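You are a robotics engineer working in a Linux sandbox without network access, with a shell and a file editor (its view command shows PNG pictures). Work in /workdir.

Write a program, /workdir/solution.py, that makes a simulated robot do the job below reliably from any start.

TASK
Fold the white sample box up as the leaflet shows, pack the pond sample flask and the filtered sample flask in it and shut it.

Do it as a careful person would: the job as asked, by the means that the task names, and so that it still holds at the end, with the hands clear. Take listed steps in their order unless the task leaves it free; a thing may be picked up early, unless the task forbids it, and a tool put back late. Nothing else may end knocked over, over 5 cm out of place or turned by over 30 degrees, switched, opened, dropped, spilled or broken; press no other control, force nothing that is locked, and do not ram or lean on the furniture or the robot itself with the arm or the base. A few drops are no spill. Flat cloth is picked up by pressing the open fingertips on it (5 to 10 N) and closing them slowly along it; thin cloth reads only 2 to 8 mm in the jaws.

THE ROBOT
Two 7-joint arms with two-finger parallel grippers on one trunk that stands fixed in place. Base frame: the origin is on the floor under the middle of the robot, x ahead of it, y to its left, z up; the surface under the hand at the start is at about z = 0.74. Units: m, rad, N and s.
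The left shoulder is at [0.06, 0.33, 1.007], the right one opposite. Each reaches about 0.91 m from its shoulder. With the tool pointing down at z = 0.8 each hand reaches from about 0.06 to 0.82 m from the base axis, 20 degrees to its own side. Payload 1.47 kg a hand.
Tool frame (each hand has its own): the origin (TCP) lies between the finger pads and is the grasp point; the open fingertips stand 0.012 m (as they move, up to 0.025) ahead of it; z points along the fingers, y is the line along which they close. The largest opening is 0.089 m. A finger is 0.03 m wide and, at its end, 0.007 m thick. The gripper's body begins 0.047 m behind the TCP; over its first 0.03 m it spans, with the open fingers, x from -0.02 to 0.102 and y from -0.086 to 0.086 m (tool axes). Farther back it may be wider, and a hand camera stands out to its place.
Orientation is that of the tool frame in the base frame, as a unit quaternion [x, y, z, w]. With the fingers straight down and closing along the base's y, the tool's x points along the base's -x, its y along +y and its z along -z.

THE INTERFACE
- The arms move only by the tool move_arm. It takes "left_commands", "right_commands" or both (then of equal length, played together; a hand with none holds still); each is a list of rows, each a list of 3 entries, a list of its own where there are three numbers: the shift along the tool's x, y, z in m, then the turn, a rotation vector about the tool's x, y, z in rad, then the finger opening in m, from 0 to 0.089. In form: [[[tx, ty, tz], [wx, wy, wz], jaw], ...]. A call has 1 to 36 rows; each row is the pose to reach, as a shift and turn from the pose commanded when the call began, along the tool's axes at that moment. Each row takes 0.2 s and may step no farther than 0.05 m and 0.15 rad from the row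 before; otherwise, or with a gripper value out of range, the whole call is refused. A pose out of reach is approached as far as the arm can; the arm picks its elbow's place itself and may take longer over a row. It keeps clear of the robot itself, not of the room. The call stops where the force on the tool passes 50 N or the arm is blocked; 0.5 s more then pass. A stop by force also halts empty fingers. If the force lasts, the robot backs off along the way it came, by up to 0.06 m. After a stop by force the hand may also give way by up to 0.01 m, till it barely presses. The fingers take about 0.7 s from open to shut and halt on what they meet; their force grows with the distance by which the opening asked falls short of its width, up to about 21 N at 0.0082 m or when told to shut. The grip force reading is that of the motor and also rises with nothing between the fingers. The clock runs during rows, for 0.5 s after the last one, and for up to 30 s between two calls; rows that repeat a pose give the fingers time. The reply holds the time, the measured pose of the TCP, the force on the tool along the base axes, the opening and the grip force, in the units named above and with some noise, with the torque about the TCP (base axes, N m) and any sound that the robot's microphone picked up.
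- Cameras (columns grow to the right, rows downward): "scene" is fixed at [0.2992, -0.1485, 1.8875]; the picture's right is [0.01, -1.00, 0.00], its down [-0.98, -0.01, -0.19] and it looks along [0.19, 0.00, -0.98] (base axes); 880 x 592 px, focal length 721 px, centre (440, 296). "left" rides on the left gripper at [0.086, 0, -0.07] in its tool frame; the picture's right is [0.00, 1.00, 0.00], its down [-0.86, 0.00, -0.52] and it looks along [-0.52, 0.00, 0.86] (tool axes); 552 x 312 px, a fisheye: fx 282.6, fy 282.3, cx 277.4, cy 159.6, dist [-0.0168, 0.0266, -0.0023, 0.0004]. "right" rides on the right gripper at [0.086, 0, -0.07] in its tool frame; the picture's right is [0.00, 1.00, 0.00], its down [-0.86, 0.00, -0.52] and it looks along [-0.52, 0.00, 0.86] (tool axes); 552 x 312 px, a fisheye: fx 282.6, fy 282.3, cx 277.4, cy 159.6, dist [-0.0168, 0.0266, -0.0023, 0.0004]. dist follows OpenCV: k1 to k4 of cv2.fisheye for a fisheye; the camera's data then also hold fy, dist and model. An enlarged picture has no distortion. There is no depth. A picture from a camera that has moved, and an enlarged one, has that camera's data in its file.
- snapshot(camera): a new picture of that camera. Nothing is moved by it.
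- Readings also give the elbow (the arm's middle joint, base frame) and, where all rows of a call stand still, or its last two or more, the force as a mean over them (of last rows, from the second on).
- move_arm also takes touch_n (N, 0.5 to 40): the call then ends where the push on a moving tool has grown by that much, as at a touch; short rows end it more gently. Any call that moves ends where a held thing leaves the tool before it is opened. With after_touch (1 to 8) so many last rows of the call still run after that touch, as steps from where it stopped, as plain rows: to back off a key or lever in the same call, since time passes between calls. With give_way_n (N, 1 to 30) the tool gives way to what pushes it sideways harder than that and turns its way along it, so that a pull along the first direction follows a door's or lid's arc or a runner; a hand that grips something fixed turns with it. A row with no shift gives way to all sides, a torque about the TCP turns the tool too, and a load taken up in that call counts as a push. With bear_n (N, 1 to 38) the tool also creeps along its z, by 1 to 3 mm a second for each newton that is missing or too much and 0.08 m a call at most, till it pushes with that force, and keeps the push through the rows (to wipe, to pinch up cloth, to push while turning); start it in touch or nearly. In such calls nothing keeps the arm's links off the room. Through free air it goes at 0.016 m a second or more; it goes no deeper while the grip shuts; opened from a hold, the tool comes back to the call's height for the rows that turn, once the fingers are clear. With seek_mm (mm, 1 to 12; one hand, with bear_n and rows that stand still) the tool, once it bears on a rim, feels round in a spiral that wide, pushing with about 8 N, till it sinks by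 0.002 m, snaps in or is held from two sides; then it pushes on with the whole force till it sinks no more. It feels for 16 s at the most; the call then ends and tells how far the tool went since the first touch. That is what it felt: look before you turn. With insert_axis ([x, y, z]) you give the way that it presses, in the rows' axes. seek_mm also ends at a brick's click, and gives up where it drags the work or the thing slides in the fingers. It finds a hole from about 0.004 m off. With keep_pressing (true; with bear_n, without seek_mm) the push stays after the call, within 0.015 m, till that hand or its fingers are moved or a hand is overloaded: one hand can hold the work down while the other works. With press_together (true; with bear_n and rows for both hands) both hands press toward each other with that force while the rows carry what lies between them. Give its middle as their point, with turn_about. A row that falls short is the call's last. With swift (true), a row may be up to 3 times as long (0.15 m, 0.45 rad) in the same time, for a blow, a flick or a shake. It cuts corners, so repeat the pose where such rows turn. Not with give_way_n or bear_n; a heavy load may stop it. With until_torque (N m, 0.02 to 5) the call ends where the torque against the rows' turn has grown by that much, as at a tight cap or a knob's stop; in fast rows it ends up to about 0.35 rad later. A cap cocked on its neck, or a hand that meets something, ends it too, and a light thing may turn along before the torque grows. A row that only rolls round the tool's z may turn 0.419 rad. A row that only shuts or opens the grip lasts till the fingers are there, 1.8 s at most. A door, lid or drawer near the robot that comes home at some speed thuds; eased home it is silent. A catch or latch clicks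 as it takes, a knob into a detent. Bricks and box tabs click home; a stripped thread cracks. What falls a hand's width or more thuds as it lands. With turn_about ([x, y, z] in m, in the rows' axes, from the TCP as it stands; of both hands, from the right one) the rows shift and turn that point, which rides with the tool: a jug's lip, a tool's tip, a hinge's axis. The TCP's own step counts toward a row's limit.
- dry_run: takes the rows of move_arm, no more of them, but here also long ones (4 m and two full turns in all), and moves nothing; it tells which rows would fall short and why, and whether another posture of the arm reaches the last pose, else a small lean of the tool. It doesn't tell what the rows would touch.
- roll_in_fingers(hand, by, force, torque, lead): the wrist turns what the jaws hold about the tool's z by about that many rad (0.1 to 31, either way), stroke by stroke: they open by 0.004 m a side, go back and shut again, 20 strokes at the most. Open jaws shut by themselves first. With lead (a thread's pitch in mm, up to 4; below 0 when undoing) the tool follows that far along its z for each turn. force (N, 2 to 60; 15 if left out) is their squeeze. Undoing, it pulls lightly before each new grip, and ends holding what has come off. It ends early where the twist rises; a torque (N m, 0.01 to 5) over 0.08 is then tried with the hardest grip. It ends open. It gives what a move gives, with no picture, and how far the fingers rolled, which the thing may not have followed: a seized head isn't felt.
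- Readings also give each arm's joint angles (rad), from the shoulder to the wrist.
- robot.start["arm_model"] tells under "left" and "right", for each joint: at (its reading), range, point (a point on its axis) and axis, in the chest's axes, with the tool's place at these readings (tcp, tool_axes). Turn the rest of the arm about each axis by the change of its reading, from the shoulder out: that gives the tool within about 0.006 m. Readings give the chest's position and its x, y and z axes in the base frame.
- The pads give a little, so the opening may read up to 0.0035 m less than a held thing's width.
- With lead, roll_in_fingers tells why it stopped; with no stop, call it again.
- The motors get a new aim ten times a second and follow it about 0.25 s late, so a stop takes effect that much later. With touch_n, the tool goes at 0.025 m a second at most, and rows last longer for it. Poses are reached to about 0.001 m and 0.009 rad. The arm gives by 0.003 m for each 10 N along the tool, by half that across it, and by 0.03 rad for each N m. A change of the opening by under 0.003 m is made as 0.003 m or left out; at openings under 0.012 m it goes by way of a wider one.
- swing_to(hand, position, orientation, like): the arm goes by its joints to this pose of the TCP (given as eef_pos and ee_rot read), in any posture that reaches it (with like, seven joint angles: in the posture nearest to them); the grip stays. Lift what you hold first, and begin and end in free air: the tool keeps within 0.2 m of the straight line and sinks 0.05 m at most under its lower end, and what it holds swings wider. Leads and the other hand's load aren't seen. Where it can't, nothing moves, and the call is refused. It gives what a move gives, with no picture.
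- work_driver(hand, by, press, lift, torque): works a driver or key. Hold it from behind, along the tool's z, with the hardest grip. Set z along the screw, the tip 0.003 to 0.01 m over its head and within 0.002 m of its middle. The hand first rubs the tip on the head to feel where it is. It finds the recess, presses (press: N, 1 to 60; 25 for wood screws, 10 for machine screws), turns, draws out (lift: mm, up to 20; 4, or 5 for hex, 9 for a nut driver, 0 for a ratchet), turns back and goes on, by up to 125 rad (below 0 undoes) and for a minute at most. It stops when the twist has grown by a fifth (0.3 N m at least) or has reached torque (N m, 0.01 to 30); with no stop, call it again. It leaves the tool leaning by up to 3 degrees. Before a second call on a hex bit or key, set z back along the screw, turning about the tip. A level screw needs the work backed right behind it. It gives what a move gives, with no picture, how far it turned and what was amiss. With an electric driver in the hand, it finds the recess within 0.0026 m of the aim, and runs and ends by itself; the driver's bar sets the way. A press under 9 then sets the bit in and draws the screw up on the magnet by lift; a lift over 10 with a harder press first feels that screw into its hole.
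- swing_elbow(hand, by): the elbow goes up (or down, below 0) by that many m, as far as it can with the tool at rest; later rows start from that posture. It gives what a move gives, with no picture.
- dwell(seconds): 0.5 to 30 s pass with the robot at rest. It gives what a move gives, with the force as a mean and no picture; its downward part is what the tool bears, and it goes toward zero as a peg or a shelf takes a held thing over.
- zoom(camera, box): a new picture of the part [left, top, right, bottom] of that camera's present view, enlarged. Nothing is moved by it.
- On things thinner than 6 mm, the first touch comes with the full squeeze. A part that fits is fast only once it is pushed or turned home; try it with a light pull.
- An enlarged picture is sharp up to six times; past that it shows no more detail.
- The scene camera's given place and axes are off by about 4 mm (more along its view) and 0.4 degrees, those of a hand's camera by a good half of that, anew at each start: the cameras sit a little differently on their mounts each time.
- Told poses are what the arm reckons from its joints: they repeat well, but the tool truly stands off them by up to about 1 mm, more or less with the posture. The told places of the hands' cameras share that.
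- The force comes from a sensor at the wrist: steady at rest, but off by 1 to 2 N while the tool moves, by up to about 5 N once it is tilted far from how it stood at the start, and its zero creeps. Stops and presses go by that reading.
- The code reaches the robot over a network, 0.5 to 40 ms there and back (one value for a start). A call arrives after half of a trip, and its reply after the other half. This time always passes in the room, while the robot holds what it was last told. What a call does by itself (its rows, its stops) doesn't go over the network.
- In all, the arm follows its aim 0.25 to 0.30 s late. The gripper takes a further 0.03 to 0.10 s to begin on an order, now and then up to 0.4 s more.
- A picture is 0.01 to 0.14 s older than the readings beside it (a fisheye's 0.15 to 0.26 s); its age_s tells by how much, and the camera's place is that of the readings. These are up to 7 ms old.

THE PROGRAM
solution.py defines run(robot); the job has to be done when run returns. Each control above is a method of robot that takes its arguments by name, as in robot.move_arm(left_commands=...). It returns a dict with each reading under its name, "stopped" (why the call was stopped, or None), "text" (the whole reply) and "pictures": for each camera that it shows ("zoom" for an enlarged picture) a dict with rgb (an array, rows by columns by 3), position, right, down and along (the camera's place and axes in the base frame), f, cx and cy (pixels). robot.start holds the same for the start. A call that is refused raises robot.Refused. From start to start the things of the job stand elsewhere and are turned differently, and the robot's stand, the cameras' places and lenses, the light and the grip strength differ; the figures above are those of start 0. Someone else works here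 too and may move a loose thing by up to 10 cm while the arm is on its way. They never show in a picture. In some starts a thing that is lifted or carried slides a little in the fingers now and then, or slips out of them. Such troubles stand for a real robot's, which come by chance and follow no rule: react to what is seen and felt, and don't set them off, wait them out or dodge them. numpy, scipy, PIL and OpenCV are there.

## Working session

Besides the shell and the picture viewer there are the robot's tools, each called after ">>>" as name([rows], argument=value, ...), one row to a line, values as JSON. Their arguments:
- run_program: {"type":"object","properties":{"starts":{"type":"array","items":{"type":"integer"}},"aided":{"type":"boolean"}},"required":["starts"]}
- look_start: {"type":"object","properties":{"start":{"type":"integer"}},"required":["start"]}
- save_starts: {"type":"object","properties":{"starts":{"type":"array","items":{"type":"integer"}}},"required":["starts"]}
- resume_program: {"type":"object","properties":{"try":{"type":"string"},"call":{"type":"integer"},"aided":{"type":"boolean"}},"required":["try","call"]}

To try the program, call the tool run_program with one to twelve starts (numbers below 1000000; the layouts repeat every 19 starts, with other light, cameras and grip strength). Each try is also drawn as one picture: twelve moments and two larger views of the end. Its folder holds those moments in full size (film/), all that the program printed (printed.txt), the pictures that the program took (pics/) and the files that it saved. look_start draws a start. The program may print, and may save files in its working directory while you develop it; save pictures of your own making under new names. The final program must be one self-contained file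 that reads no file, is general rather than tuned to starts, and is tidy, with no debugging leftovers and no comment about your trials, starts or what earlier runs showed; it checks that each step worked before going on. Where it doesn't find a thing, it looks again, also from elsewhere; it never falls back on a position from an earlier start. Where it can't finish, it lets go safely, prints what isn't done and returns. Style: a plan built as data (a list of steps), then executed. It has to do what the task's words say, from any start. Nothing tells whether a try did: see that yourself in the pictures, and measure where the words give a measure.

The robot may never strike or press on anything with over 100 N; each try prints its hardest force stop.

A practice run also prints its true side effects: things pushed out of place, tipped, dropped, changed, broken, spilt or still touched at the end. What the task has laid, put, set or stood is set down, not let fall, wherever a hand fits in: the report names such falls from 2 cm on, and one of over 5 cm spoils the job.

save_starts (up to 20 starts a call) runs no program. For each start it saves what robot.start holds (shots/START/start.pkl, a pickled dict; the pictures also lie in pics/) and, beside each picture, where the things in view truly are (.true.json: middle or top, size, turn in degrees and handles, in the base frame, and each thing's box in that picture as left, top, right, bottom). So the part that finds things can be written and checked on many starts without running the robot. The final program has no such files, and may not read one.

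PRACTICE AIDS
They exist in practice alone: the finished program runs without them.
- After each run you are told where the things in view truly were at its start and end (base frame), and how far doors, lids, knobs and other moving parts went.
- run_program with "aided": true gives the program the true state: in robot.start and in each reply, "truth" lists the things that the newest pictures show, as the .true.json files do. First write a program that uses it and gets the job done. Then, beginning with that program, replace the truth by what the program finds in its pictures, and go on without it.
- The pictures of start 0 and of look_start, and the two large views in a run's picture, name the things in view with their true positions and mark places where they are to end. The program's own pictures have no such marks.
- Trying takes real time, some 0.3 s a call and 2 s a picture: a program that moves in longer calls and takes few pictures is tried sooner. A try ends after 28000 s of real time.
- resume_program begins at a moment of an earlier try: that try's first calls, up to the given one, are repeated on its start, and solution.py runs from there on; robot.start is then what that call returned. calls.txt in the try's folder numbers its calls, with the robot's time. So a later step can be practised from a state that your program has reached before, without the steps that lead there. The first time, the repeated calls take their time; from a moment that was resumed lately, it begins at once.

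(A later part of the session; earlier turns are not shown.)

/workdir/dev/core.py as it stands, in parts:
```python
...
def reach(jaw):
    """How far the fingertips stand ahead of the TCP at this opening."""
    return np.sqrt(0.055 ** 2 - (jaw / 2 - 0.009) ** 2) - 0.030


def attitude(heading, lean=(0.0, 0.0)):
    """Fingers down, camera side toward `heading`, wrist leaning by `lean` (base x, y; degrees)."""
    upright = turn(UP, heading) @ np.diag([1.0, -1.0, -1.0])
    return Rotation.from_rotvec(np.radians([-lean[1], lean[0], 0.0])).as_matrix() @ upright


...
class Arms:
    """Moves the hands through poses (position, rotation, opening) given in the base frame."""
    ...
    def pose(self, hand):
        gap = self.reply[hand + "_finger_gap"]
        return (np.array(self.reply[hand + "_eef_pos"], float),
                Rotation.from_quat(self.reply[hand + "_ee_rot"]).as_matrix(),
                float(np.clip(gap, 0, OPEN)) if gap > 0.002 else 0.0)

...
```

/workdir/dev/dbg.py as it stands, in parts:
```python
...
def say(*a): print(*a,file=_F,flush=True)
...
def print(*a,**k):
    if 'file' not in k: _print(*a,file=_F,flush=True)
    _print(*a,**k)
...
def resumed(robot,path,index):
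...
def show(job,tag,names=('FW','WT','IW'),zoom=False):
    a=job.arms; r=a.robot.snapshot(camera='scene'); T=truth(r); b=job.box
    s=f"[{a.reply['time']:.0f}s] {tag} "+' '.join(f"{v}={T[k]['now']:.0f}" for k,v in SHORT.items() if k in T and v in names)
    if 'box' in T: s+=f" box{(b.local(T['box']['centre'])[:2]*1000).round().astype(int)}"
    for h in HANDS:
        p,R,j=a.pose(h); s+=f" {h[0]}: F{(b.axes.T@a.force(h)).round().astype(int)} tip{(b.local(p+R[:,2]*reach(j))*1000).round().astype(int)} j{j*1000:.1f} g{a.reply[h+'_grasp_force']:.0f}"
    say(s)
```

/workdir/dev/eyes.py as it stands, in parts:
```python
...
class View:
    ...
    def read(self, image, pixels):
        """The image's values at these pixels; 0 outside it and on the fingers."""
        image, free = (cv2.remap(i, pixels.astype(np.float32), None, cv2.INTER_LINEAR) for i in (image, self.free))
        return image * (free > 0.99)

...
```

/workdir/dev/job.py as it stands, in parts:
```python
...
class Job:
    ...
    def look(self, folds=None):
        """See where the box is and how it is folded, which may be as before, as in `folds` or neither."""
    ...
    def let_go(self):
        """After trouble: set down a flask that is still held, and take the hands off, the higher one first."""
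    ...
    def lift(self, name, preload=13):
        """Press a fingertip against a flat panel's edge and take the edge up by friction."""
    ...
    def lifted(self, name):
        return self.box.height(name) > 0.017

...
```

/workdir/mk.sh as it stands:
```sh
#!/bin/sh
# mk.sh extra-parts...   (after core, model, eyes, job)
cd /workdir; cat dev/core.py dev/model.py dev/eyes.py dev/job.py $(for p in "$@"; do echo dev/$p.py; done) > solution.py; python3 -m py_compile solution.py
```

>>> run_program(starts=[0,3,9,13,16,18], aided=true)

```text
start 0: the program ran to its end; ended at 1591 s after 788 calls; force stops 2, the hardest at 50 N; side effects: none; picture: runs/069_start0/film.png
truly, at the start (base frame, m): white sample box middle [0.472, -0.168, 0.741], turned -164.0 degrees; pond sample flask middle [0.606, 0.139, 0.749], turned -68.0 degrees; white sample box inside top [0.473, -0.17, 0.743], turned -164.0 degrees; filtered sample flask middle [0.662, -0.021, 0.749], turned 106.0 degrees; white sample box right side middle [0.36, -0.2, 0.741], turned to -0.0 degrees (shut 90.0, open 0.0); white sample box right back ear middle [0.387, -0.294, 0.741], turned to 0.0 degrees (shut 90.0, open 0.0); white sample box back wall middle [0.5, -0.266, 0.741], turned to -0.0 degrees (shut 90.0, open 0.0); white sample box right front ear middle [0.334, -0.106, 0.741], turned to -0.0 degrees (shut 90.0, open 0.0); white sample box front wall middle [0.445, -0.071, 0.741], turned to -0.0 degrees (shut 90.0, open 0.0); white sample box right lid wing middle [0.426, -0.389, 0.741], turned to 0.0 degrees (shut 90.0, open 0.0); white sample box wall top middle [0.436, -0.039, 0.741], turned to -0.0 degrees (shut 90.0, open 0.0); white sample box lid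 middle [0.526, -0.358, 0.741], turned to -0.0 degrees (shut 90.0, open 0.0); white sample box left side middle [0.584, -0.137, 0.741], turned to -0.0 degrees (shut 90.0, open 0.0); white sample box left back ear middle [0.61, -0.231, 0.741], turned to 0.0 degrees (shut 90.0, open 0.0); white sample box inner wall middle [0.427, -0.008, 0.741], turned to -0.0 degrees (shut 90.0, open 0.0); white sample box left front ear middle [0.557, -0.043, 0.741], turned to -0.0 degrees (shut 90.0, open 0.0)
truly, at the end (base frame, m): white sample box middle [0.455, -0.19, 0.741], turned -180.0 degrees; pond sample flask middle [0.425, -0.19, 0.752], turned -89.0 degrees; white sample box inside top [0.455, -0.192, 0.743], turned -180.0 degrees; filtered sample flask middle [0.575, -0.056, 0.759], turned 131.0 degrees; white sample box lid flap middle [0.455, -0.4, 0.892], turned to 63.8 degrees (shut 90.0, open 0.0); white sample box lid middle [0.455, -0.357, 0.824], turned to 0.0 degrees (shut 90.0, open 0.0); white sample box right lid wing middle [0.373, -0.345, 0.843], turned to 88.8 degrees (shut 90.0, open 0.0); white sample box left lid wing middle [0.536, -0.344, 0.843], turned to 93.1 degrees (shut 90.0, open 0.0); white sample box wall top middle [0.455, -0.122, 0.801], turned to 86.0 degrees (shut 90.0, open 0.0); white sample box inner wall middle [0.455, -0.126, 0.772], turned to 93.3 degrees (shut 90.0, open 0.0); white sample box front wall middle [0.455, -0.119, 0.771], turned to 89.5 degrees (shut 90.0, open 0.0); white sample box right side middle [0.368, -0.191, 0.771], turned to 89.0 degrees (shut 90.0, open 0.0); white sample box left side middle [0.542, -0.19, 0.771], turned to 89.6 degrees (shut 90.0, open 0.0); white sample box back wall middle [0.455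, -0.284, 0.761], turned to 41.1 degrees (shut 90.0, open 0.0); white sample box right back ear middle [0.397, -0.261, 0.772], turned to 85.9 degrees (shut 90.0, open 0.0); white sample box left back ear middle [0.512, -0.26, 0.771], turned to 86.3 degrees (shut 90.0, open 0.0)
truly, parts that move: white sample box right side turns from 90 (shut) to 0 (open) degrees: -0 at the start, -0.1 to 139.3 on the way, 89 at the end; white sample box right back ear turns from 90 (shut) to 0 (open) degrees: 0 at the start, -9.1 to 145.4 on the way, 85.9 at the end; white sample box back wall turns from 90 (shut) to 0 (open) degrees: -0 at the start, -1.3 to 90.4 on the way, 41.1 at the end; white sample box right front ear turns from 90 (shut) to 0 (open) degrees: -0 at the start, -9.2 to 145.8 on the way, 89.6 at the end; white sample box front wall turns from 90 (shut) to 0 (open) degrees: -0 at the start, -0.2 to 90.5 on the way, 89.5 at the end; white sample box right lid wing turns from 90 (shut) to 0 (open) degrees: 0 at the start, -0.3 to 152 on the way, 88.8 at the end; white sample box wall top turns from 90 (shut) to 0 (open) degrees: -0 at the start, -0.5 to 87.9 on the way, 86 at the end; white sample box lid turns from 90 (shut) to 0 (open) degrees: -0 at the start, -0.6 to 12.2 on the way, 0 at the end
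Trying to lift the far side: a move was cut short (stopped in row 5 (left hand): the force on the tool passed its limit at 50 N (the readings are from after the stop); the commanded pose is now the measured one).
Trying to fold up the far side: a move was cut short (stopped in row 5 (left hand): the force on the tool passed its limit at 50 N (the readings are from after the stop); the commanded pose is now the measured one).
Trying to pack the pond sample flask: carrying the pond sample flask was cut short (staged slip).
Trying to pack the filtered sample flask: carrying the filtered sample flask was cut short (staged slip).
Trying to pack the filtered sample flask: the filtered sample flask does not stay where it is seen.
Trying to pack the filtered sample flask: the filtered sample flask does not stay where it is seen.
Trying to pack the filtered sample flask: the filtered sample flask does not stay where it is seen.
Trying to pack the filtered sample flask: the filtered sample flask does not stay where it is seen.
Trying to pack the filtered sample flask: the filtered sample flask does not stay where it is seen.
Trying to pack the filtered sample flask: the filtered sample flask does not stay where it is seen.
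Trying to pack the filtered sample flask: the filtered sample flask does not stay where it is seen.
Stopped: it did not come about in 9 tries. Not done: pack the filtered sample flask; tuck in the wings and the flap and shut the lid.

start 3: the program ran to its end; ended at 1241 s after 647 calls; force stops 1, the hardest at 50 N; side effects: filtered flask was dropped, not set down; filtered sample flask was let fall 7 cm into its place; picture: runs/069_start3/film.png
truly, at the start (base frame, m): white sample box middle [0.537, -0.103, 0.741], turned 142.0 degrees; pond sample flask middle [0.625, 0.149, 0.749], turned -161.0 degrees; white sample box inside top [0.536, -0.105, 0.743], turned 142.0 degrees; filtered sample flask middle [0.412, 0.081, 0.749], turned 90.0 degrees; white sample box back wall middle [0.474, -0.183, 0.741], turned to -0.0 degrees (shut 90.0, open 0.0); white sample box right back ear middle [0.385, -0.109, 0.741], turned to 0.0 degrees (shut 90.0, open 0.0); white sample box lid middle [0.415, -0.259, 0.741], turned to -0.0 degrees (shut 90.0, open 0.0); white sample box right lid wing middle [0.331, -0.197, 0.741], turned to 0.0 degrees (shut 90.0, open 0.0); white sample box right side middle [0.445, -0.032, 0.741], turned to -0.0 degrees (shut 90.0, open 0.0); white sample box left back ear middle [0.568, -0.252, 0.741], turned to 0.0 degrees (shut 90.0, open 0.0); white sample box left lid wing middle [0.495, -0.325, 0.741], turned to 0.0 degrees (shut 90.0, open 0.0); white sample box left side middle [0.628, -0.175, 0.741], turned to -0.0 degrees (shut 90.0, open 0.0); white sample box lid flap middle [0.358, -0.33, 0.741], turned to -0.0 degrees (shut 90.0, open 0.0); white sample box front wall middle [0.599, -0.024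, 0.741], turned to -0.0 degrees (shut 90.0, open 0.0); white sample box right front ear middle [0.506, 0.045, 0.741], turned to -0.0 degrees (shut 90.0, open 0.0); white sample box wall top middle [0.619, 0.002, 0.741], turned to -0.0 degrees (shut 90.0, open 0.0)
truly, at the end (base frame, m): white sample box middle [0.454, -0.19, 0.741], turned -180.0 degrees; pond sample flask middle [0.425, -0.192, 0.752], turned -90.0 degrees; white sample box inside top [0.454, -0.192, 0.743], turned -180.0 degrees; filtered sample flask middle [0.42, -0.078, 0.749], turned 1.0 degrees; white sample box lid flap middle [0.454, -0.4, 0.891], turned to 64.6 degrees (shut 90.0, open 0.0); white sample box lid middle [0.454, -0.357, 0.824], turned to 0.1 degrees (shut 90.0, open 0.0); white sample box right lid wing middle [0.372, -0.345, 0.843], turned to 89.4 degrees (shut 90.0, open 0.0); white sample box left lid wing middle [0.534, -0.345, 0.843], turned to 93.3 degrees (shut 90.0, open 0.0); white sample box wall top middle [0.453, -0.122, 0.801], turned to 85.4 degrees (shut 90.0, open 0.0); white sample box inner wall middle [0.454, -0.125, 0.772], turned to 93.8 degrees (shut 90.0, open 0.0); white sample box front wall middle [0.453, -0.118, 0.771], turned to 89.5 degrees (shut 90.0, open 0.0); white sample box right side middle [0.367, -0.19, 0.771], turned to 89.0 degrees (shut 90.0, open 0.0); white sample box left side middle [0.54, -0.19, 0.771], turned to 89.6 degrees (shut 90.0, open 0.0); white sample box back wall middle [0.454, -0.284, 0.761], turned to 40.8 degrees (shut 90.0, open 0.0); white sample box right back ear middle [0.396, -0.26, 0.772], turned to 86.0 degrees (shut 90.0, open 0.0); white sample box left back ear middle [0.511, -0.26, 0.771], turned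 to 86.0 degrees (shut 90.0, open 0.0)
truly, parts that move: white sample box back wall turns from 90 (shut) to 0 (open) degrees: -0 at the start, -3.2 to 90.4 on the way, 40.8 at the end; white sample box right back ear turns from 90 (shut) to 0 (open) degrees: 0 at the start, -12.7 to 145.8 on the way, 86 at the end; white sample box lid turns from 90 (shut) to 0 (open) degrees: -0 at the start, -0.6 to 12.4 on the way, 0.1 at the end; white sample box right lid wing turns from 90 (shut) to 0 (open) degrees: 0 at the start, -0.2 to 150.4 on the way, 89.4 at the end; white sample box right side turns from 90 (shut) to 0 (open) degrees: -0 at the start, -0.2 to 141 on the way, 89 at the end; white sample box left back ear turns from 90 (shut) to 0 (open) degrees: 0 at the start, -12.7 to 145 on the way, 86 at the end; white sample box left lid wing turns from 90 (shut) to 0 (open) degrees: 0 at the start, 0 to 157.4 on the way, 93.3 at the end; white sample box left side turns from 90 (shut) to 0 (open) degrees: -0 at the start, -0 to 140.9 on the way, 89.6 at the end
Trying to fold up the near side: a move was cut short (stopped in row 5 (left hand): the force on the tool passed its limit at 50 N (the readings are from after the stop); the commanded pose is now the measured one).
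Trying to pack the pond sample flask: carrying the pond sample flask was cut short (staged slip).
Trying to pack the filtered sample flask: carrying the filtered sample flask was cut short (staged slip).
Stopped: it did not come about in 9 tries. Not done: pack the filtered sample flask; tuck in the wings and the flap and shut the lid.

start 9: the program ran to its end; ended at 1348 s after 767 calls; force stops 0; side effects: none; picture: runs/069_start9/film.png
truly, at the start (base frame, m): white sample box middle [0.422, -0.188, 0.741], turned -147.0 degrees; pond sample flask middle [0.624, 0.024, 0.749], turned 70.0 degrees; white sample box inside top [0.423, -0.189, 0.743], turned -147.0 degrees; filtered sample flask middle [0.406, 0.077, 0.749], turned 51.0 degrees; white sample box lid middle [0.529, -0.354, 0.741], turned to -0.0 degrees (shut 90.0, open 0.0); white sample box left lid wing middle [0.618, -0.3, 0.741], turned to 0.0 degrees (shut 90.0, open 0.0); white sample box back wall middle [0.477, -0.273, 0.741], turned to -0.0 degrees (shut 90.0, open 0.0); white sample box left back ear middle [0.573, -0.208, 0.741], turned to 0.0 degrees (shut 90.0, open 0.0); white sample box left front ear middle [0.467, -0.043, 0.741], turned to -0.0 degrees (shut 90.0, open 0.0); white sample box lid flap middle [0.578, -0.431, 0.741], turned to -0.0 degrees (shut 90.0, open 0.0); white sample box right lid wing middle [0.443, -0.413, 0.741], turned to 0.0 degrees (shut 90.0, open 0.0); white sample box right back ear middle [0.378, -0.333, 0.741], turned to 0.0 degrees (shut 90.0, open 0.0); white sample box inner wall middle [0.332, -0.048, 0.741], turned to -0.0 degrees (shut 90.0, open 0.0); white sample box wall top middle [0.35, -0.075, 0.741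], turned to -0.0 degrees (shut 90.0, open 0.0); white sample box left side middle [0.52, -0.125, 0.741], turned to -0.0 degrees (shut 90.0, open 0.0); white sample box front wall middle [0.368, -0.103, 0.741], turned to -0.0 degrees (shut 90.0, open 0.0)
truly, at the end (base frame, m): white sample box middle [0.412, -0.19, 0.741], turned -180.0 degrees; pond sample flask middle [0.384, -0.191, 0.752], turned 90.0 degrees; white sample box inside top [0.412, -0.192, 0.743], turned -180.0 degrees; filtered sample flask middle [0.424, 0.018, 0.759], turned 11.0 degrees; white sample box lid flap middle [0.412, -0.397, 0.894], turned to 64.5 degrees (shut 90.0, open 0.0); white sample box lid middle [0.412, -0.355, 0.826], turned to 0.2 degrees (shut 90.0, open 0.0); white sample box right lid wing middle [0.33, -0.343, 0.844], turned to 89.2 degrees (shut 90.0, open 0.0); white sample box left lid wing middle [0.493, -0.342, 0.844], turned to 93.7 degrees (shut 90.0, open 0.0); white sample box wall top middle [0.412, -0.121, 0.801], turned to 84.9 degrees (shut 90.0, open 0.0); white sample box inner wall middle [0.412, -0.125, 0.772], turned to 94.4 degrees (shut 90.0, open 0.0); white sample box front wall middle [0.412, -0.118, 0.771], turned to 89.5 degrees (shut 90.0, open 0.0); white sample box right side middle [0.325, -0.19, 0.771], turned to 88.9 degrees (shut 90.0, open 0.0); white sample box left side middle [0.498, -0.19, 0.771], turned to 89.8 degrees (shut 90.0, open 0.0); white sample box back wall middle [0.412, -0.284, 0.761], turned to 41.9 degrees (shut 90.0, open 0.0); white sample box right back ear middle [0.354, -0.258, 0.772], turned to 91.0 degrees (shut 90.0, open 0.0); white sample box left back ear middle [0.469, -0.26, 0.771], turned to 86.4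 degrees (shut 90.0, open 0.0)
truly, parts that move: white sample box lid turns from 90 (shut) to 0 (open) degrees: -0 at the start, -0.6 to 12.3 on the way, 0.2 at the end; white sample box left lid wing turns from 90 (shut) to 0 (open) degrees: 0 at the start, 0 to 157.1 on the way, 93.7 at the end; white sample box back wall turns from 90 (shut) to 0 (open) degrees: -0 at the start, -1.3 to 90.4 on the way, 41.9 at the end; white sample box left back ear turns from 90 (shut) to 0 (open) degrees: 0 at the start, -11.9 to 146 on the way, 86.4 at the end; white sample box left front ear turns from 90 (shut) to 0 (open) degrees: -0 at the start, -12 to 145.7 on the way, 89.6 at the end; white sample box lid flap turns from 90 (shut) to 0 (open) degrees: -0 at the start, -0 to 114.1 on the way, 64.5 at the end; white sample box right lid wing turns from 90 (shut) to 0 (open) degrees: 0 at the start, 0 to 150.5 on the way, 89.2 at the end; white sample box right back ear turns from 90 (shut) to 0 (open) degrees: 0 at the start, -13.7 to 153.9 on the way, 91 at the end
Trying to pack the pond sample flask: carrying the pond sample flask was cut short (staged slip).
Trying to pack the filtered sample flask: carrying the filtered sample flask was cut short (staged slip).
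Trying to pack the filtered sample flask: the filtered sample flask does not stay where it is seen.
Trying to pack the filtered sample flask: the filtered sample flask does not stay where it is seen.
Trying to pack the filtered sample flask: the filtered sample flask does not stay where it is seen.
Trying to pack the filtered sample flask: the filtered sample flask does not stay where it is seen.
Trying to pack the filtered sample flask: the filtered sample flask does not stay where it is seen.
Trying to pack the filtered sample flask: the filtered sample flask does not stay where it is seen.
Trying to pack the filtered sample flask: the filtered sample flask does not stay where it is seen.
Stopped: it did not come about in 9 tries. Not done: pack the filtered sample flask; tuck in the wings and the flap and shut the lid.

start 13: the program ran to its end; ended at 1392 s after 796 calls; force stops 0; side effects: none; picture: runs/069_start13/film.png
truly, at the start (base frame, m): white sample box middle [0.59, -0.145, 0.741], turned -167.0 degrees; pond sample flask middle [0.466, 0.214, 0.749], turned 58.0 degrees; white sample box inside top [0.591, -0.147, 0.743], turned -167.0 degrees; filtered sample flask middle [0.707, 0.106, 0.749], turned -17.0 degrees; white sample box right side middle [0.477, -0.171, 0.741], turned to -0.0 degrees (shut 90.0, open 0.0); white sample box right back ear middle [0.498, -0.266, 0.741], turned to 0.0 degrees (shut 90.0, open 0.0); white sample box right front ear middle [0.456, -0.075, 0.741], turned to -0.0 degrees (shut 90.0, open 0.0); white sample box back wall middle [0.612, -0.244, 0.741], turned to -0.0 degrees (shut 90.0, open 0.0); white sample box right lid wing middle [0.533, -0.364, 0.741], turned to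 0.0 degrees (shut 90.0, open 0.0); white sample box front wall middle [0.568, -0.046, 0.741], turned to -0.0 degrees (shut 90.0, open 0.0); white sample box inner wall middle [0.554, 0.017, 0.741], turned to -0.0 degrees (shut 90.0, open 0.0); white sample box wall top middle [0.561, -0.014, 0.741], turned to -0.0 degrees (shut 90.0, open 0.0); white sample box lid middle [0.633, -0.338, 0.741], turned to -0.0 degrees (shut 90.0, open 0.0); white sample box left side middle [0.704, -0.12, 0.741], turned to -0.0 degrees (shut 90.0, open 0.0); white sample box left back ear middle [0.725, -0.215, 0.741], turned to 0.0 degrees (shut 90.0, open 0.0); white sample box left front ear middle [0.682, -0.025, 0.741], turned to -0.0 degrees (shut 90.0, open 0.0)
truly, at the end (base frame, m): white sample box middle [0.502, -0.162, 0.741], turned -180.0 degrees; pond sample flask middle [0.482, 0.054, 0.78], turned 44.0 degrees; white sample box inside top [0.502, -0.164, 0.743], turned -180.0 degrees; filtered sample flask middle [0.707, 0.106, 0.749], turned -17.0 degrees; white sample box lid flap middle [0.502, -0.368, 0.895], turned to 64.9 degrees (shut 90.0, open 0.0); white sample box lid middle [0.502, -0.327, 0.826], turned to 0.3 degrees (shut 90.0, open 0.0); white sample box right lid wing middle [0.42, -0.314, 0.845], turned to 89.2 degrees (shut 90.0, open 0.0); white sample box left lid wing middle [0.583, -0.314, 0.845], turned to 93.3 degrees (shut 90.0, open 0.0); white sample box wall top middle [0.501, -0.093, 0.801], turned to 84.8 degrees (shut 90.0, open 0.0); white sample box inner wall middle [0.501, -0.097, 0.772], turned to 94.5 degrees (shut 90.0, open 0.0); white sample box front wall middle [0.501, -0.09, 0.771], turned to 89.5 degrees (shut 90.0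, open 0.0); white sample box right side middle [0.415, -0.162, 0.771], turned to 88.9 degrees (shut 90.0, open 0.0); white sample box left side middle [0.588, -0.162, 0.771], turned to 89.8 degrees (shut 90.0, open 0.0); white sample box back wall middle [0.502, -0.256, 0.761], turned to 42.1 degrees (shut 90.0, open 0.0); white sample box right back ear middle [0.444, -0.232, 0.772], turned to 86.3 degrees (shut 90.0, open 0.0); white sample box left back ear middle [0.559, -0.232, 0.771], turned to 86.8 degrees (shut 90.0, open 0.0)
truly, parts that move: white sample box right side turns from 90 (shut) to 0 (open) degrees: -0 at the start, -0.2 to 139.9 on the way, 88.9 at the end; white sample box right back ear turns from 90 (shut) to 0 (open) degrees: 0 at the start, -10.4 to 146.4 on the way, 86.3 at the end; white sample box right front ear turns from 90 (shut) to 0 (open) degrees: -0 at the start, -10.5 to 146.7 on the way, 89.6 at the end; white sample box back wall turns from 90 (shut) to 0 (open) degrees: -0 at the start, -1.3 to 90.4 on the way, 42.1 at the end; white sample box right lid wing turns from 90 (shut) to 0 (open) degrees: 0 at the start, -0.3 to 151 on the way, 89.2 at the end; white sample box front wall turns from 90 (shut) to 0 (open) degrees: -0 at the start, -0.7 to 90.6 on the way, 89.5 at the end; white sample box inner wall turns from 90 (shut) to 0 (open) degrees: -0 at the start, -0 to 124.8 on the way, 94.5 at the end; white sample box wall top turns from 90 (shut) to 0 (open) degrees: -0 at the start, -0.3 to 86.6 on the way, 84.8 at the end
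Trying to pack the pond sample flask: carrying the pond sample flask was cut short (staged slip).
Trying to pack the pond sample flask: the pond sample flask does not stay where it is seen.
Trying to pack the pond sample flask: the pond sample flask does not stay where it is seen.
Trying to pack the pond sample flask: the pond sample flask does not stay where it is seen.
Trying to pack the pond sample flask: the pond sample flask does not stay where it is seen.
Trying to pack the pond sample flask: the pond sample flask does not stay where it is seen.
Trying to pack the pond sample flask: the pond sample flask does not stay where it is seen.
Trying to pack the pond sample flask: the pond sample flask does not stay where it is seen.
Stopped: it did not come about in 9 tries. Not done: pack the pond sample flask; pack the filtered sample flask; tuck in the wings and the flap and shut the lid.

start 16: the program ran to its end; ended at 1069 s after 539 calls; force stops 0; side effects: none; picture: runs/069_start16/film.png
truly, at the start (base frame, m): white sample box middle [0.556, -0.119, 0.741], turned 180.0 degrees; pond sample flask middle [0.41, 0.19, 0.749], turned -91.0 degrees; white sample box inside top [0.556, -0.121, 0.743], turned 180.0 degrees; filtered sample flask middle [0.585, 0.193, 0.749], turned -75.0 degrees; white sample box right back ear middle [0.439, -0.217, 0.741], turned to 0.0 degrees (shut 90.0, open 0.0); white sample box right side middle [0.439, -0.119, 0.741], turned to -0.0 degrees (shut 90.0, open 0.0); white sample box inner wall middle [0.556, 0.047, 0.741], turned to -0.0 degrees (shut 90.0, open 0.0); white sample box back wall middle [0.555, -0.221, 0.741], turned to -0.0 degrees (shut 90.0, open 0.0); white sample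 box right lid wing middle [0.451, -0.32, 0.741], turned to 0.0 degrees (shut 90.0, open 0.0); white sample box right front ear middle [0.44, -0.022, 0.741], turned to -0.0 degrees (shut 90.0, open 0.0); white sample box wall top middle [0.556, 0.015, 0.741], turned to -0.0 degrees (shut 90.0, open 0.0); white sample box lid middle [0.555, -0.317, 0.741], turned to -0.0 degrees (shut 90.0, open 0.0); white sample box front wall middle [0.556, -0.018, 0.741], turned to -0.0 degrees (shut 90.0, open 0.0); white sample box left back ear middle [0.671, -0.217, 0.741], turned to 0.0 degrees (shut 90.0, open 0.0); white sample box left side middle [0.672, -0.12, 0.741], turned to -0.0 degrees (shut 90.0, open 0.0); white sample box lid flap middle [0.555, -0.408, 0.741], turned to -0.0 degrees (shut 90.0, open 0.0)
truly, at the end (base frame, m): white sample box middle [0.447, -0.06, 0.741], turned 180.0 degrees; white sample box wall top middle [0.447, 0.008, 0.801], turned to 84.5 degrees (shut 90.0, open 0.0); white sample box lid middle [0.447, -0.067, 0.8], turned to 92.3 degrees (shut 90.0, open 0.0); white sample box lid flap middle [0.447, 0.0, 0.775], turned to 87.5 degrees (shut 90.0, open 0.0); white sample box inner wall middle [0.447, 0.005, 0.772], turned to 94.7 degrees (shut 90.0, open 0.0); white sample box front wall middle [0.447, 0.012, 0.771], turned to 89.5 degrees (shut 90.0, open 0.0); white sample box right lid wing middle [0.364, -0.064, 0.778], turned to 89.3 degrees (shut 90.0, open 0.0); white sample box right side middle [0.36, -0.06, 0.771], turned to 89.3 degrees (shut 90.0, open 0.0); white sample box left side middle [0.533, -0.06, 0.771], turned to 89.6 degrees (shut 90.0, open 0.0); white sample box back wall middle [0.446, -0.133, 0.771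], turned to 87.9 degrees (shut 90.0, open 0.0); box leaflet middle [0.832, -0.03, 0.873], turned -101.0 degrees
truly, parts that move: white sample box right back ear turns from 90 (shut) to 0 (open) degrees: 0 at the start, -13.1 to 147.2 on the way, 89.5 at the end; white sample box right side turns from 90 (shut) to 0 (open) degrees: -0 at the start, -0.1 to 141.1 on the way, 89.3 at the end; white sample box inner wall turns from 90 (shut) to 0 (open) degrees: -0 at the start, -0 to 124.6 on the way, 94.7 at the end; white sample box back wall turns from 90 (shut) to 0 (open) degrees: -0 at the start, -1.2 to 90.4 on the way, 87.9 at the end; white sample box right lid wing turns from 90 (shut) to 0 (open) degrees: 0 at the start, 0 to 151 on the way, 89.3 at the end; white sample box right front ear turns from 90 (shut) to 0 (open) degrees: -0 at the start, -13.1 to 146.8 on the way, 89.6 at the end; white sample box wall top turns from 90 (shut) to 0 (open) degrees: -0 at the start, -0.2 to 87 on the way, 84.5 at the end; white sample box lid turns from 90 (shut) to 0 (open) degrees: -0 at the start, -0.6 to 92.3 on the way, 92.3 at the end
Trying to pack the pond sample flask: carrying the pond sample flask was cut short (staged slip).
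Trying to pack the filtered sample flask: carrying the filtered sample flask was cut short (staged slip).
The box is folded and shut, with both flasks in it.

start 18: the program ran to its end; ended at 717 s after 361 calls; force stops 2, the hardest at 52 N; side effects: none; picture: runs/069_start18/film.png
truly, at the start (base frame, m): white sample box middle [0.616, -0.218, 0.741], turned -177.0 degrees; pond sample flask middle [0.501, 0.155, 0.749], turned -98.0 degrees; white sample box inside top [0.616, -0.22, 0.743], turned -177.0 degrees; filtered sample flask middle [0.7, 0.105, 0.749], turned 33.0 degrees; white sample box right side middle [0.5, -0.225, 0.741], turned to -0.0 degrees (shut 90.0, open 0.0); white sample box right front ear middle [0.495, -0.127, 0.741], turned to -0.0 degrees (shut 90.0, open 0.0); white sample box right back ear middle [0.506, -0.322, 0.741], turned to 0.0 degrees (shut 90.0, open 0.0); white sample box front wall middle [0.611, -0.117, 0.741], turned to -0.0 degrees (shut 90.0, open 0.0); white sample box back wall middle [0.622, -0.32, 0.741], turned to -0.0 degrees (shut 90.0, open 0.0); white sample box wall top middle [0.609, -0.084, 0.741], turned to -0.0 degrees (shut 90.0, open 0.0); white sample box inner wall middle [0.607, -0.052, 0.741], turned to -0.0 degrees (shut 90.0, open 0.0); white sample box right lid wing middle [0.524, -0.425, 0.741], turned to 0.0 degrees (shut 90.0, open 0.0); white sample box lid middle [0.627, -0.415, 0.741], turned to 0.0 degrees (shut 90.0, open 0.0); white sample box left side middle [0.732, -0.212, 0.741], turned to -0.0 degrees (shut 90.0, open 0.0); white sample box left front ear middle [0.727, -0.114, 0.741], turned to -0.0 degrees (shut 90.0, open 0.0); white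 sample box left back ear middle [0.738, -0.309, 0.741], turned to 0.0 degrees (shut 90.0, open 0.0)
truly, at the end (base frame, m): white sample box middle [0.51, -0.161, 0.741], turned -179.0 degrees; pond sample flask middle [0.501, 0.155, 0.749], turned -98.0 degrees; white sample box inside top [0.51, -0.163, 0.743], turned -179.0 degrees; filtered sample flask middle [0.7, 0.105, 0.749], turned 33.0 degrees; white sample box inner wall middle [0.509, -0.078, 0.806], turned to 73.2 degrees (shut 90.0, open 0.0); white sample box wall top middle [0.508, -0.052, 0.791], turned to 32.1 degrees (shut 90.0, open 0.0); white sample box left front ear middle [0.569, -0.09, 0.774], turned to 86.3 degrees (shut 90.0, open 0.0); white sample box right front ear middle [0.448, -0.092, 0.774], turned to 85.8 degrees (shut 90.0, open 0.0); white sample box front wall middle [0.509, -0.071, 0.765], turned to 51.2 degrees (shut 90.0, open 0.0); white sample box left side middle [0.6, -0.159, 0.771], turned to 84.3 degrees (shut 90.0, open 0.0); white sample box lid flap middle [0.516, -0.45, 0.742], turned to 0.5 degrees (shut 90.0, open 0.0); white sample box right side middle [0.421, -0.163, 0.771], turned to 83.7 degrees (shut 90.0, open 0.0); white sample box lid middle [0.514, -0.358, 0.742], turned to -0.0 degrees (shut 90.0, open 0.0); white sample box left back ear middle [0.572, -0.23, 0.774], turned to 86.4 degrees (shut 90.0, open 0.0); white sample box right back ear middle [0.451, -0.232, 0.774], turned to 86.3 degrees (shut 90.0, open 0.0); white sample box right lid wing middle [0.411, -0.364, 0.742], turned to 0.1 degrees (shut 90.0, open 0.0)
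truly, parts that move: white sample box right side turns from 90 (shut) to 0 (open) degrees: -0 at the start, -0.1 to 140.2 on the way, 83.7 at the end; white sample box right front ear turns from 90 (shut) to 0 (open) degrees: -0 at the start, -11.1 to 146 on the way, 85.8 at the end; white sample box right back ear turns from 90 (shut) to 0 (open) degrees: 0 at the start, -11.1 to 146.9 on the way, 86.3 at the end; white sample box front wall turns from 90 (shut) to 0 (open) degrees: -0 at the start, -2.4 to 90.6 on the way, 51.2 at the end; white sample box back wall turns from 90 (shut) to 0 (open) degrees: -0 at the start, -1.6 to 2.2 on the way, 0 at the end; white sample box wall top turns from 90 (shut) to 0 (open) degrees: -0 at the start, -0.5 to 61 on the way, 32.1 at the end; white sample box inner wall turns from 90 (shut) to 0 (open) degrees: -0 at the start, -0 to 124.3 on the way, 73.2 at the end; white sample box right lid wing turns from 90 (shut) to 0 (open) degrees: 0 at the start, 0 to 0.2 on the way, 0.1 at the end
Trying to lift the far side: a move was cut short (stopped in row 3 (right hand): the force on the tool passed its limit at 50 N (the readings are from after the stop); the commanded pose is now the measured one).
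Trying to fold the front wall up and latch it: a move was cut short (stopped in row 4 (right hand): the force on the tool passed its limit at 52 N (the readings are from after the stop); the commanded pose is now the measured one).
Trying to fold the front wall up and latch it: a move was cut short (stopped in row 29 (left hand): the arm was blocked; the commanded pose is now the measured one).
Trying to fold the front wall up and latch it: a move was cut short (stopped in row 29 (left hand): the arm was blocked; the commanded pose is now the measured one).
Trying to fold the front wall up and latch it: a move was cut short (stopped in row 29 (left hand): the arm was blocked; the commanded pose is now the measured one).
Stopped: it did not come about in 4 tries. Not done: fold the front wall up and latch it; make room for the lid; lift the flap; fold up the flap; lift the near wing; fold up the near wing; lift the far wing; fold up the far wing; lift the lid; fold up the back wall; pack the pond sample flask; pack the filtered sample flask; tuck in the wings and the flap and shut the lid.
```

```bash
cd /workdir
for s in 0 3 18; do echo == $s; grep -n -B1 -A2 "stop:" runs/069_start$s/trace.txt | cut -c1-520 | grep -v "^[0-9]*.Trying" | head -16; done; grep -h "stop:" runs/058_*/trace.txt runs/056_*/trace.txt | cut -c1-450
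```

```text
== 0
8-[130s] #22 lay the blank square at th @0.454,-0.190,180 
9:   [140s] stop: ['left'] stopped in row 5 (left hand): the force on the tool passed its limit at 50 N (the readings are from after the stop); the commanded pose is now the measured one [([0.623, 0.649, 0.332, 1.902, 0.157, 0.318, 2.283], [0.4121, -0.1832, 0.771], [-1.0, 1.9, 1.8]), ([0.291, 0.609, -0.049, 1.815, 0.049, 0.714, 1.796], [0.6134, -0.1895, 0.7637], [0.0, -0.2, 0.1])]
11-[150s] #24 lift the far side @0.449,-0.193,180 LS=4
12-[184s] #26 lift the far side @0.450,-0.196,180 LS=25
13:   [192s] stop: ['left'] stopped in row 5 (left hand): the force on the tool passed its limit at 50 N (the readings are from after the stop); the commanded pose is now the measured one [([0.597, 0.665, 0.374, 1.895, 0.051, 0.309, 2.382], [0.407, -0.1901, 0.7712], [-1.0, 1.6, 1.8]), ([0.25, 0.588, -0.068, 1.833, 0.056, 0.723, 1.728], [0.6164, -0.2243, 0.7692], [0.1, -0.1, 0.0])]
15-[202s] #28 fold up the far side @0.449,-0.199,180 
== 3
11-[270s] #32 lift the near side @0.459,-0.197,180 RS=24
12:   [278s] stop: ['left'] stopped in row 5 (left hand): the force on the tool passed its limit at 50 N (the readings are from after the stop); the commanded pose is now the measured one [([0.403, 0.887, 0.504, 1.552, -0.187, 0.513, 2.416], [0.506, -0.1911, 0.7713], [0.3, 0.6, 0.6]), ([-0.208, -0.328, 0.796, 2.986, 0.559, 0.447, 1.618], [0.2921, -0.226, 0.7698], [-0.5, -0.7, 0.8])]
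14-[288s] #34 fold up the near side @0.459,-0.200,180 
== 18
7-[169s] #22 lift the far side @0.502,-0.163,180 
8:   [186s] stop: ['right'] stopped in row 3 (right hand): the force on the tool passed its limit at 50 N (the readings are from after the stop); the commanded pose is now the measured one [([0.435, 0.702, 0.438, 1.85, -0.01, 0.358, 2.328], [0.4596, -0.1577, 0.7714], [-0.5, 0.8, 2.2]), ([-0.101, 0.789, 0.469, 1.588, -0.443, 0.852, 2.101], [0.6523, -0.1627, 0.7674], [-2.6, -0.4, 5.2])]
10-[197s] #24 lift the far side @0.502,-0.167,180 
--
19-[505s] #38 lift the inner wall @0.516,-0.177,181 IW=20
20:   [555s] stop: ['right'] stopped in row 4 (right hand): the force on the tool passed its limit at 52 N (the readings are from after the stop); the commanded pose is now the measured one [([0.45, 0.897, 0.405, 1.264, -0.367, 1.038, 0.913], [0.5633, -0.1065, 0.7993], [-1.1, 1.1, 2.2]), ([-1.22, -0.134, 1.787, 2.564, -0.068, 0.293, 2.208], [0.4442, -0.1114, 0.8284], [-4.3, -1.7, 8.0])]
22-   !! hands 10 mm apart at 0/4
--
24-[589s] #42 fold the front wall up and @0.505,-0.161,180 FW=51
25:   [619s] stop: ['left'] stopped in row 29 (left hand): the arm was blocked; the commanded pose is now the measured one [([0.588, 0.778, 0.192, 1.354, -0.112, 0.962, 0.787], [0.552, -0.115, 0.8251], [-0.3, -2.6, 3.1]), ([-0.309, 0.37, 0.475, 2.307, 0.286, 0.478, -0.133], [0.5093, -0.2129, 0.7662], [-8.3, 0.1, 29.9])]
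27-[632s] #44 fold the front wall up and @0.507,-0.161,181 
28:   [660s] stop: ['left'] stopped in row 29 (left hand): the arm was blocked; the commanded pose is now the measured one [([0.749, 0.768, -0.042, 1.361, 0.086, 0.956, 0.682], [0.5527, -0.1123, 0.8237], [0.8, -1.4, 1.3]), ([-0.307, 0.372, 0.473, 2.304, 0.298, 0.478, -0.15], [0.5109, -0.2124, 0.7663], [-8.5, -0.7, 30.9])]
30-[674s] #46 fold the front wall up and @0.508,-0.161,181 
31:   [704s] stop: ['left'] stopped in row 29 (left hand): the arm was blocked; the commanded pose is now the measured one [([0.871, 0.787, -0.216, 1.347, 0.236, 0.974, 0.607], [0.5537, -0.113, 0.8231], [-0.5, -0.2, 2.6]), ([-0.281, 0.374, 0.447, 2.292, 0.304, 0.489, -0.159], [0.5128, -0.2125, 0.7661], [-7.9, -0.9, 30.3])]
33-[717s] #48 fold the front wall up and @0.510,-0.161,181 
   [677s] stop: ['right'] stopped in row 5 (right hand): the force on the tool passed its limit at 50 N (the readings are from after the stop); the commanded pose is now the measured one [([0.714, 0.906, 0.22, 1.428, 0.218, 0.515, 0.654], [0.489, -0.2407, 0.7669], [-0.5, 0.2, 1.3]), ([0.04, -0.265, 0.218, 3.035, 0.162, 0.372, 1.667], [0.3006, -0.2794, 0.7646], [-0.5, 0.2, -0.5])]
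   [259s] stop: ['right'] stopped in row 4 (right hand): the arm was blocked (arm near the robot's body); the commanded pose is now the measured one [([0.305, 0.836, 0.632, 1.738, -0.408, 0.433, 2.627], [0.457, -0.1858, 0.7706], [0.2, 1.5, -0.6]), ([0.056, -0.398, 0.766, 3.042, 0.637, 0.475, 1.765], [0.2516, -0.1941, 0.7688], [-0.1, 0.0, 0.1])]
```

```bash
cd /workdir && awk '$2>130 && $2<142' runs/069_start0/calls.txt | tr '\n' ';'; echo; awk '$2>184 && $2<194' runs/069_start0/calls.txt| tr '\n' ';'; echo;  awk '$2>270 && $2<280' runs/069_start3/calls.txt| tr '\n' ';'; echo; awk '$2>169 && $2<188' runs/069_start18/calls.txt| tr '\n' ';'; echo; awk '$2>530 && $2<560' runs/069_start18/calls.txt| tr '\n' ';'; echo; sed -n 5,26p runs/069_start18/trace.txt | cut -c1-150
```

```text
92 130.3 s dwell;93 130.3 s snapshot;94 130.4 s snapshot;95 133.1 s move_arm;96 134.8 s move_arm;97 136.6 s move_arm;98 138.3 s move_arm;99 139.9 s move_arm;100 141.8 s move_arm;
126 184.2 s dwell;127 184.2 s snapshot;128 184.3 s snapshot;129 187.0 s move_arm;130 188.8 s move_arm;131 190.6 s move_arm;132 192.0 s move_arm;
173 272.9 s move_arm;174 274.8 s move_arm;175 276.6 s move_arm;176 278.1 s move_arm;
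116 172.5 s move_arm;117 175.0 s move_arm;118 176.8 s move_arm;119 178.4 s move_arm;120 180.9 s move_arm;121 182.0 s move_arm;122 183.2 s move_arm;123 184.3 s move_arm;124 185.4 s move_arm;125 186.4 s move_arm;
285 532.6 s move_arm;286 535.5 s move_arm;287 538.4 s move_arm;288 541.9 s move_arm;289 544.8 s move_arm;290 545.8 s move_arm;291 546.7 s move_arm;292 551.9 s move_arm;293 553.9 s move_arm;294 555.1 s move_arm;295 557.9 s move_arm;
edge 0.386 {'pond': (array([0.5  , 0.154]), 264), 'filt': (array([0.7  , 0.104]), 36)} [array([-0.8,  1.5, -5.6]), array([-0.4, -0.4, -3.2])]
[128s] #20 lay the blank square at th @0.501,-0.162,180 
[169s] #22 lift the far side @0.502,-0.163,180 
   [186s] stop: ['right'] stopped in row 3 (right hand): the force on the tool passed its limit at 50 N (the readings are from after the stop); the co
Trying to lift the far side: a move was cut short (stopped in row 3 (right hand): the force on the tool passed its limit at 50 N (the readings are fro
[197s] #24 lift the far side @0.502,-0.167,180 
[229s] #26 lift the far side @0.503,-0.169,180 LS=24
   !! hands 11 mm apart at 17/18
[263s] #28 fold up the far side @0.504,-0.171,180 LS=83
[300s] #30 lift the near side @0.509,-0.173,180 RS=25
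   !! hands 11 mm apart at 17/18
[336s] #32 fold up the near side @0.512,-0.176,181 RS=83
[401s] #34 turn in the front ears @0.512,-0.176,181 LS=80 RFE=87 LFE=88
[467s] #36 turn in the back ears @0.512,-0.176,181 RBE=88 LBE=88
[505s] #38 lift the inner wall @0.516,-0.177,181 IW=20
   [555s] stop: ['right'] stopped in row 4 (right hand): the force on the tool passed its limit at 52 N (the readings are from after the stop); the co
Trying to fold the front wall up and latch it: a move was cut short (stopped in row 4 (right hand): the force on the tool passed its limit at 52 N (th
   !! hands 10 mm apart at 0/4
[569s] #40 fold the front wall up and @0.523,-0.183,183 LS=84 FW=55 WT=31 IW=81 WRONG IW 81 is 73
[589s] #42 fold the front wall up and @0.505,-0.161,180 FW=51
   [619s] stop: ['left'] stopped in row 29 (left hand): the arm was blocked; the commanded pose is now the measured one [([0.588, 0.778, 0.192, 1.354,
Trying to fold the front wall up and latch it: a move was cut short (stopped in row 29 (left hand): the arm was blocked; the commanded pose is now the
```

```bash
cd /workdir && python3 - <<'E'
import glob,re,collections
for d in sorted(glob.glob('runs/05[168]_*/trace.txt')+glob.glob('runs/069_*/trace.txt')):
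    t=open(d).read(); c=collections.Counter(re.findall(r'\] #\d+ (.*?) @',t))
    e=re.search(r'edge ([.\d]+)',t)
    print(d[5:17],e and e.group(1),{k:v for k,v in c.items() if v>1 and not re.match('lay|find|pack',k)})
E
grep -h "lift the far side" runs/058_start21/trace.txt runs/056_start13/trace.txt runs/069_start13/trace.txt runs/069_start18/trace.txt | cut -c1-120
```

```text
051_start11/ 0.335 {'fold the front wall up and': 3, 'make room for the lid': 4}
051_start13/ 0.386 {'fold the front wall up and': 5}
051_start15/ 0.336 {'make room for the lid': 4}
051_start3/t 0.336 {'fold the front wall up and': 3, 'make room for the lid': 4}
051_start7/t 0.286 {'make room for the lid': 4}
051_start8/t 0.386 {'fold the front wall up and': 3, 'make room for the lid': 4}
056_start11/ 0.336 {}
056_start13/ 0.386 {'lift the far side': 2}
056_start14/ 0.286 {}
056_start8/t 0.386 {}
058_start19/ 0.336 {}
058_start20/ 0.387 {}
058_start21/ 0.286 {'lift the far side': 2, 'lift the near wing': 2}
058_start22/ 0.336 {}
058_start23/ 0.286 {}
058_start24/ 0.286 {}
058_start25/ 0.286 {'lift the near side': 2}
058_start26/ 0.286 {}
058_start28/ 0.286 {}
058_start29/ 0.386 {}
058_start31/ 0.336 {}
058_start34/ 0.336 {}
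069_start0/t 0.335 {'lift the far side': 2, 'fold up the far side': 2}
069_start13/ 0.386 {}
069_start16/ 0.286 {'tuck in the wings and the ': 2}
069_start18/ 0.386 {'lift the far side': 3, 'fold the front wall up and': 5}
069_start3/t 0.336 {'fold up the near side': 2}
069_start9/t 0.286 {'lift the far side': 2}
[213s] #26 lift the far side @0.412,-0.193,180 LS=4
[244s] #28 lift the far side @0.413,-0.195,180 LS=24
[167s] #22 lift the far side @0.503,-0.163,180 
[200s] #24 lift the far side @0.505,-0.166,180 LS=25
[161s] #22 lift the far side @0.502,-0.164,179 LS=25 LFE=-3
[169s] #22 lift the far side @0.502,-0.163,180 
Trying to lift the far side: a move was cut short (stopped in row 3 (right hand): the force on the tool passed its limit
[197s] #24 lift the far side @0.502,-0.167,180 
[229s] #26 lift the far side @0.503,-0.169,180 LS=24
```

```bash
cd /workdir && awk '$2>127 && $2<130' runs/069_start18/calls.txt; cat > dev/t13.py <<'E'
_follow=Arms.follow
def run(robot):
    j=resumed(robot,'069_start18',20); a=j.arms
    def follow(self,ways,**kw):
        _follow(self,ways,**kw); show(j,f"{list(ways)[0][0]}{len(list(ways.values())[0])}",('LS',))
        p,R,_=a.pose('right'); say('      tilt',Rotation.from_matrix(R@j.box.attitude((0,1)).T).as_rotvec(degrees=True).round(1),'aim-pose',(j.box.axes.T@(a.aim['right'][0]-p)*1000).round(1),'tipz',round((p+R[:,2]*reach(0)-j.box.origin)[2]*1000,1))
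    Arms.follow=follow
    for k in range(2):
        try: j.lift('far side')
        except Trouble as e: say(e); j.let_go()
        Arms.follow=_follow; j.look({'far side':24}); Arms.follow=follow
        if j.lifted('far side'): break
E
./mk.sh dbg t13
```

```text
84 127.6 s dwell
85 127.6 s snapshot
86 127.6 s snapshot
```

>>> resume_program(try="069_start18", call=86, aided=true)

```text
start 18: the program ran to its end; ended at 194 s after 66 calls; force stops 0; side effects: none; picture: runs/070_start18/film.png
truly, at the start (base frame, m): white sample box middle [0.616, -0.218, 0.741], turned -177.0 degrees; pond sample flask middle [0.501, 0.155, 0.749], turned -98.0 degrees; white sample box inside top [0.616, -0.22, 0.743], turned -177.0 degrees; filtered sample flask middle [0.7, 0.105, 0.749], turned 33.0 degrees; white sample box right side middle [0.5, -0.225, 0.741], turned to -0.0 degrees (shut 90.0, open 0.0); white sample box right front ear middle [0.495, -0.127, 0.741], turned to -0.0 degrees (shut 90.0, open 0.0); white sample box right back ear middle [0.506, -0.322, 0.741], turned to 0.0 degrees (shut 90.0, open 0.0); white sample box front wall middle [0.611, -0.117, 0.741], turned to -0.0 degrees (shut 90.0, open 0.0); white sample box back wall middle [0.622, -0.32, 0.741], turned to -0.0 degrees (shut 90.0, open 0.0); white sample box wall top middle [0.609, -0.084, 0.741], turned to -0.0 degrees (shut 90.0, open 0.0); white sample box inner wall middle [0.607, -0.052, 0.741], turned to -0.0 degrees (shut 90.0, open 0.0); white sample box right lid wing middle [0.524, -0.425, 0.741], turned to 0.0 degrees (shut 90.0, open 0.0); white sample box lid middle [0.627, -0.415, 0.741], turned to 0.0 degrees (shut 90.0, open 0.0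); white sample box left side middle [0.732, -0.212, 0.741], turned to -0.0 degrees (shut 90.0, open 0.0); white sample box left front ear middle [0.727, -0.114, 0.741], turned to -0.0 degrees (shut 90.0, open 0.0); white sample box left back ear middle [0.738, -0.309, 0.741], turned to 0.0 degrees (shut 90.0, open 0.0)
truly, at the end (base frame, m): white sample box middle [0.503, -0.167, 0.742], turned 180.0 degrees; pond sample flask middle [0.501, 0.155, 0.749], turned -98.0 degrees; white sample box inside top [0.503, -0.169, 0.743], turned 180.0 degrees; filtered sample flask middle [0.7, 0.105, 0.749], turned 33.0 degrees; white sample box wall top middle [0.504, -0.033, 0.742], turned to 0.0 degrees (shut 90.0, open 0.0); white sample box inner wall middle [0.504, 0.0, 0.742], turned to 0.0 degrees (shut 90.0, open 0.0); white sample box lid flap middle [0.501, -0.455, 0.741], turned to 0.0 degrees (shut 90.0, open 0.0); white sample box front wall middle [0.504, -0.066, 0.742], turned to 0.0 degrees (shut 90.0, open 0.0); white sample box lid middle [0.502, -0.364, 0.742], turned to -0.0 degrees (shut 90.0, open 0.0); white sample box left front ear middle [0.617, -0.07, 0.754], turned to 0.0 degrees (shut 90.0, open 0.0); white sample box left lid wing middle [0.606, -0.368, 0.742], turned to 0.0 degrees (shut 90.0, open 0.0); white sample box right lid wing middle [0.398, -0.367, 0.742], turned to 0.0 degrees (shut 90.0, open 0.0); white sample box right front ear middle [0.388, -0.068, 0.742], turned to 0.0 degrees (shut 90.0, open 0.0); white sample box back wall middle [0.502, -0.268, 0.742], turned to 0.0 degrees (shut 90.0, open 0.0); white sample box left side middle [0.617, -0.168, 0.754], turned to 25.1 degrees (shut 90.0, open 0.0); white sample box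 left back ear middle [0.616, -0.265, 0.754], turned to 0.0 degrees (shut 90.0, open 0.0)
truly, parts that move: white sample box right side turns from 90 (shut) to 0 (open) degrees: -0 at the start, -0 to 0.1 on the way, 0.1 at the end; white sample box right front ear turns from 90 (shut) to 0 (open) degrees: -0 at the start, -0 to -0 on the way, 0 at the end; white sample box right back ear turns from 90 (shut) to 0 (open) degrees: 0 at the start, 0 to 0.1 on the way, 0.1 at the end; white sample box front wall turns from 90 (shut) to 0 (open) degrees: -0 at the start, -0 to -0 on the way, 0 at the end; white sample box back wall turns from 90 (shut) to 0 (open) degrees: -0 at the start, -0 to 0.1 on the way, 0 at the end; white sample box wall top turns from 90 (shut) to 0 (open) degrees: -0 at the start, -0 to -0 on the way, 0 at the end; white sample box inner wall turns from 90 (shut) to 0 (open) degrees: -0 at the start, -0 to -0 on the way, 0 at the end; white sample box right lid wing turns from 90 (shut) to 0 (open) degrees: 0 at the start, 0 to 0 on the way, 0 at the end
```

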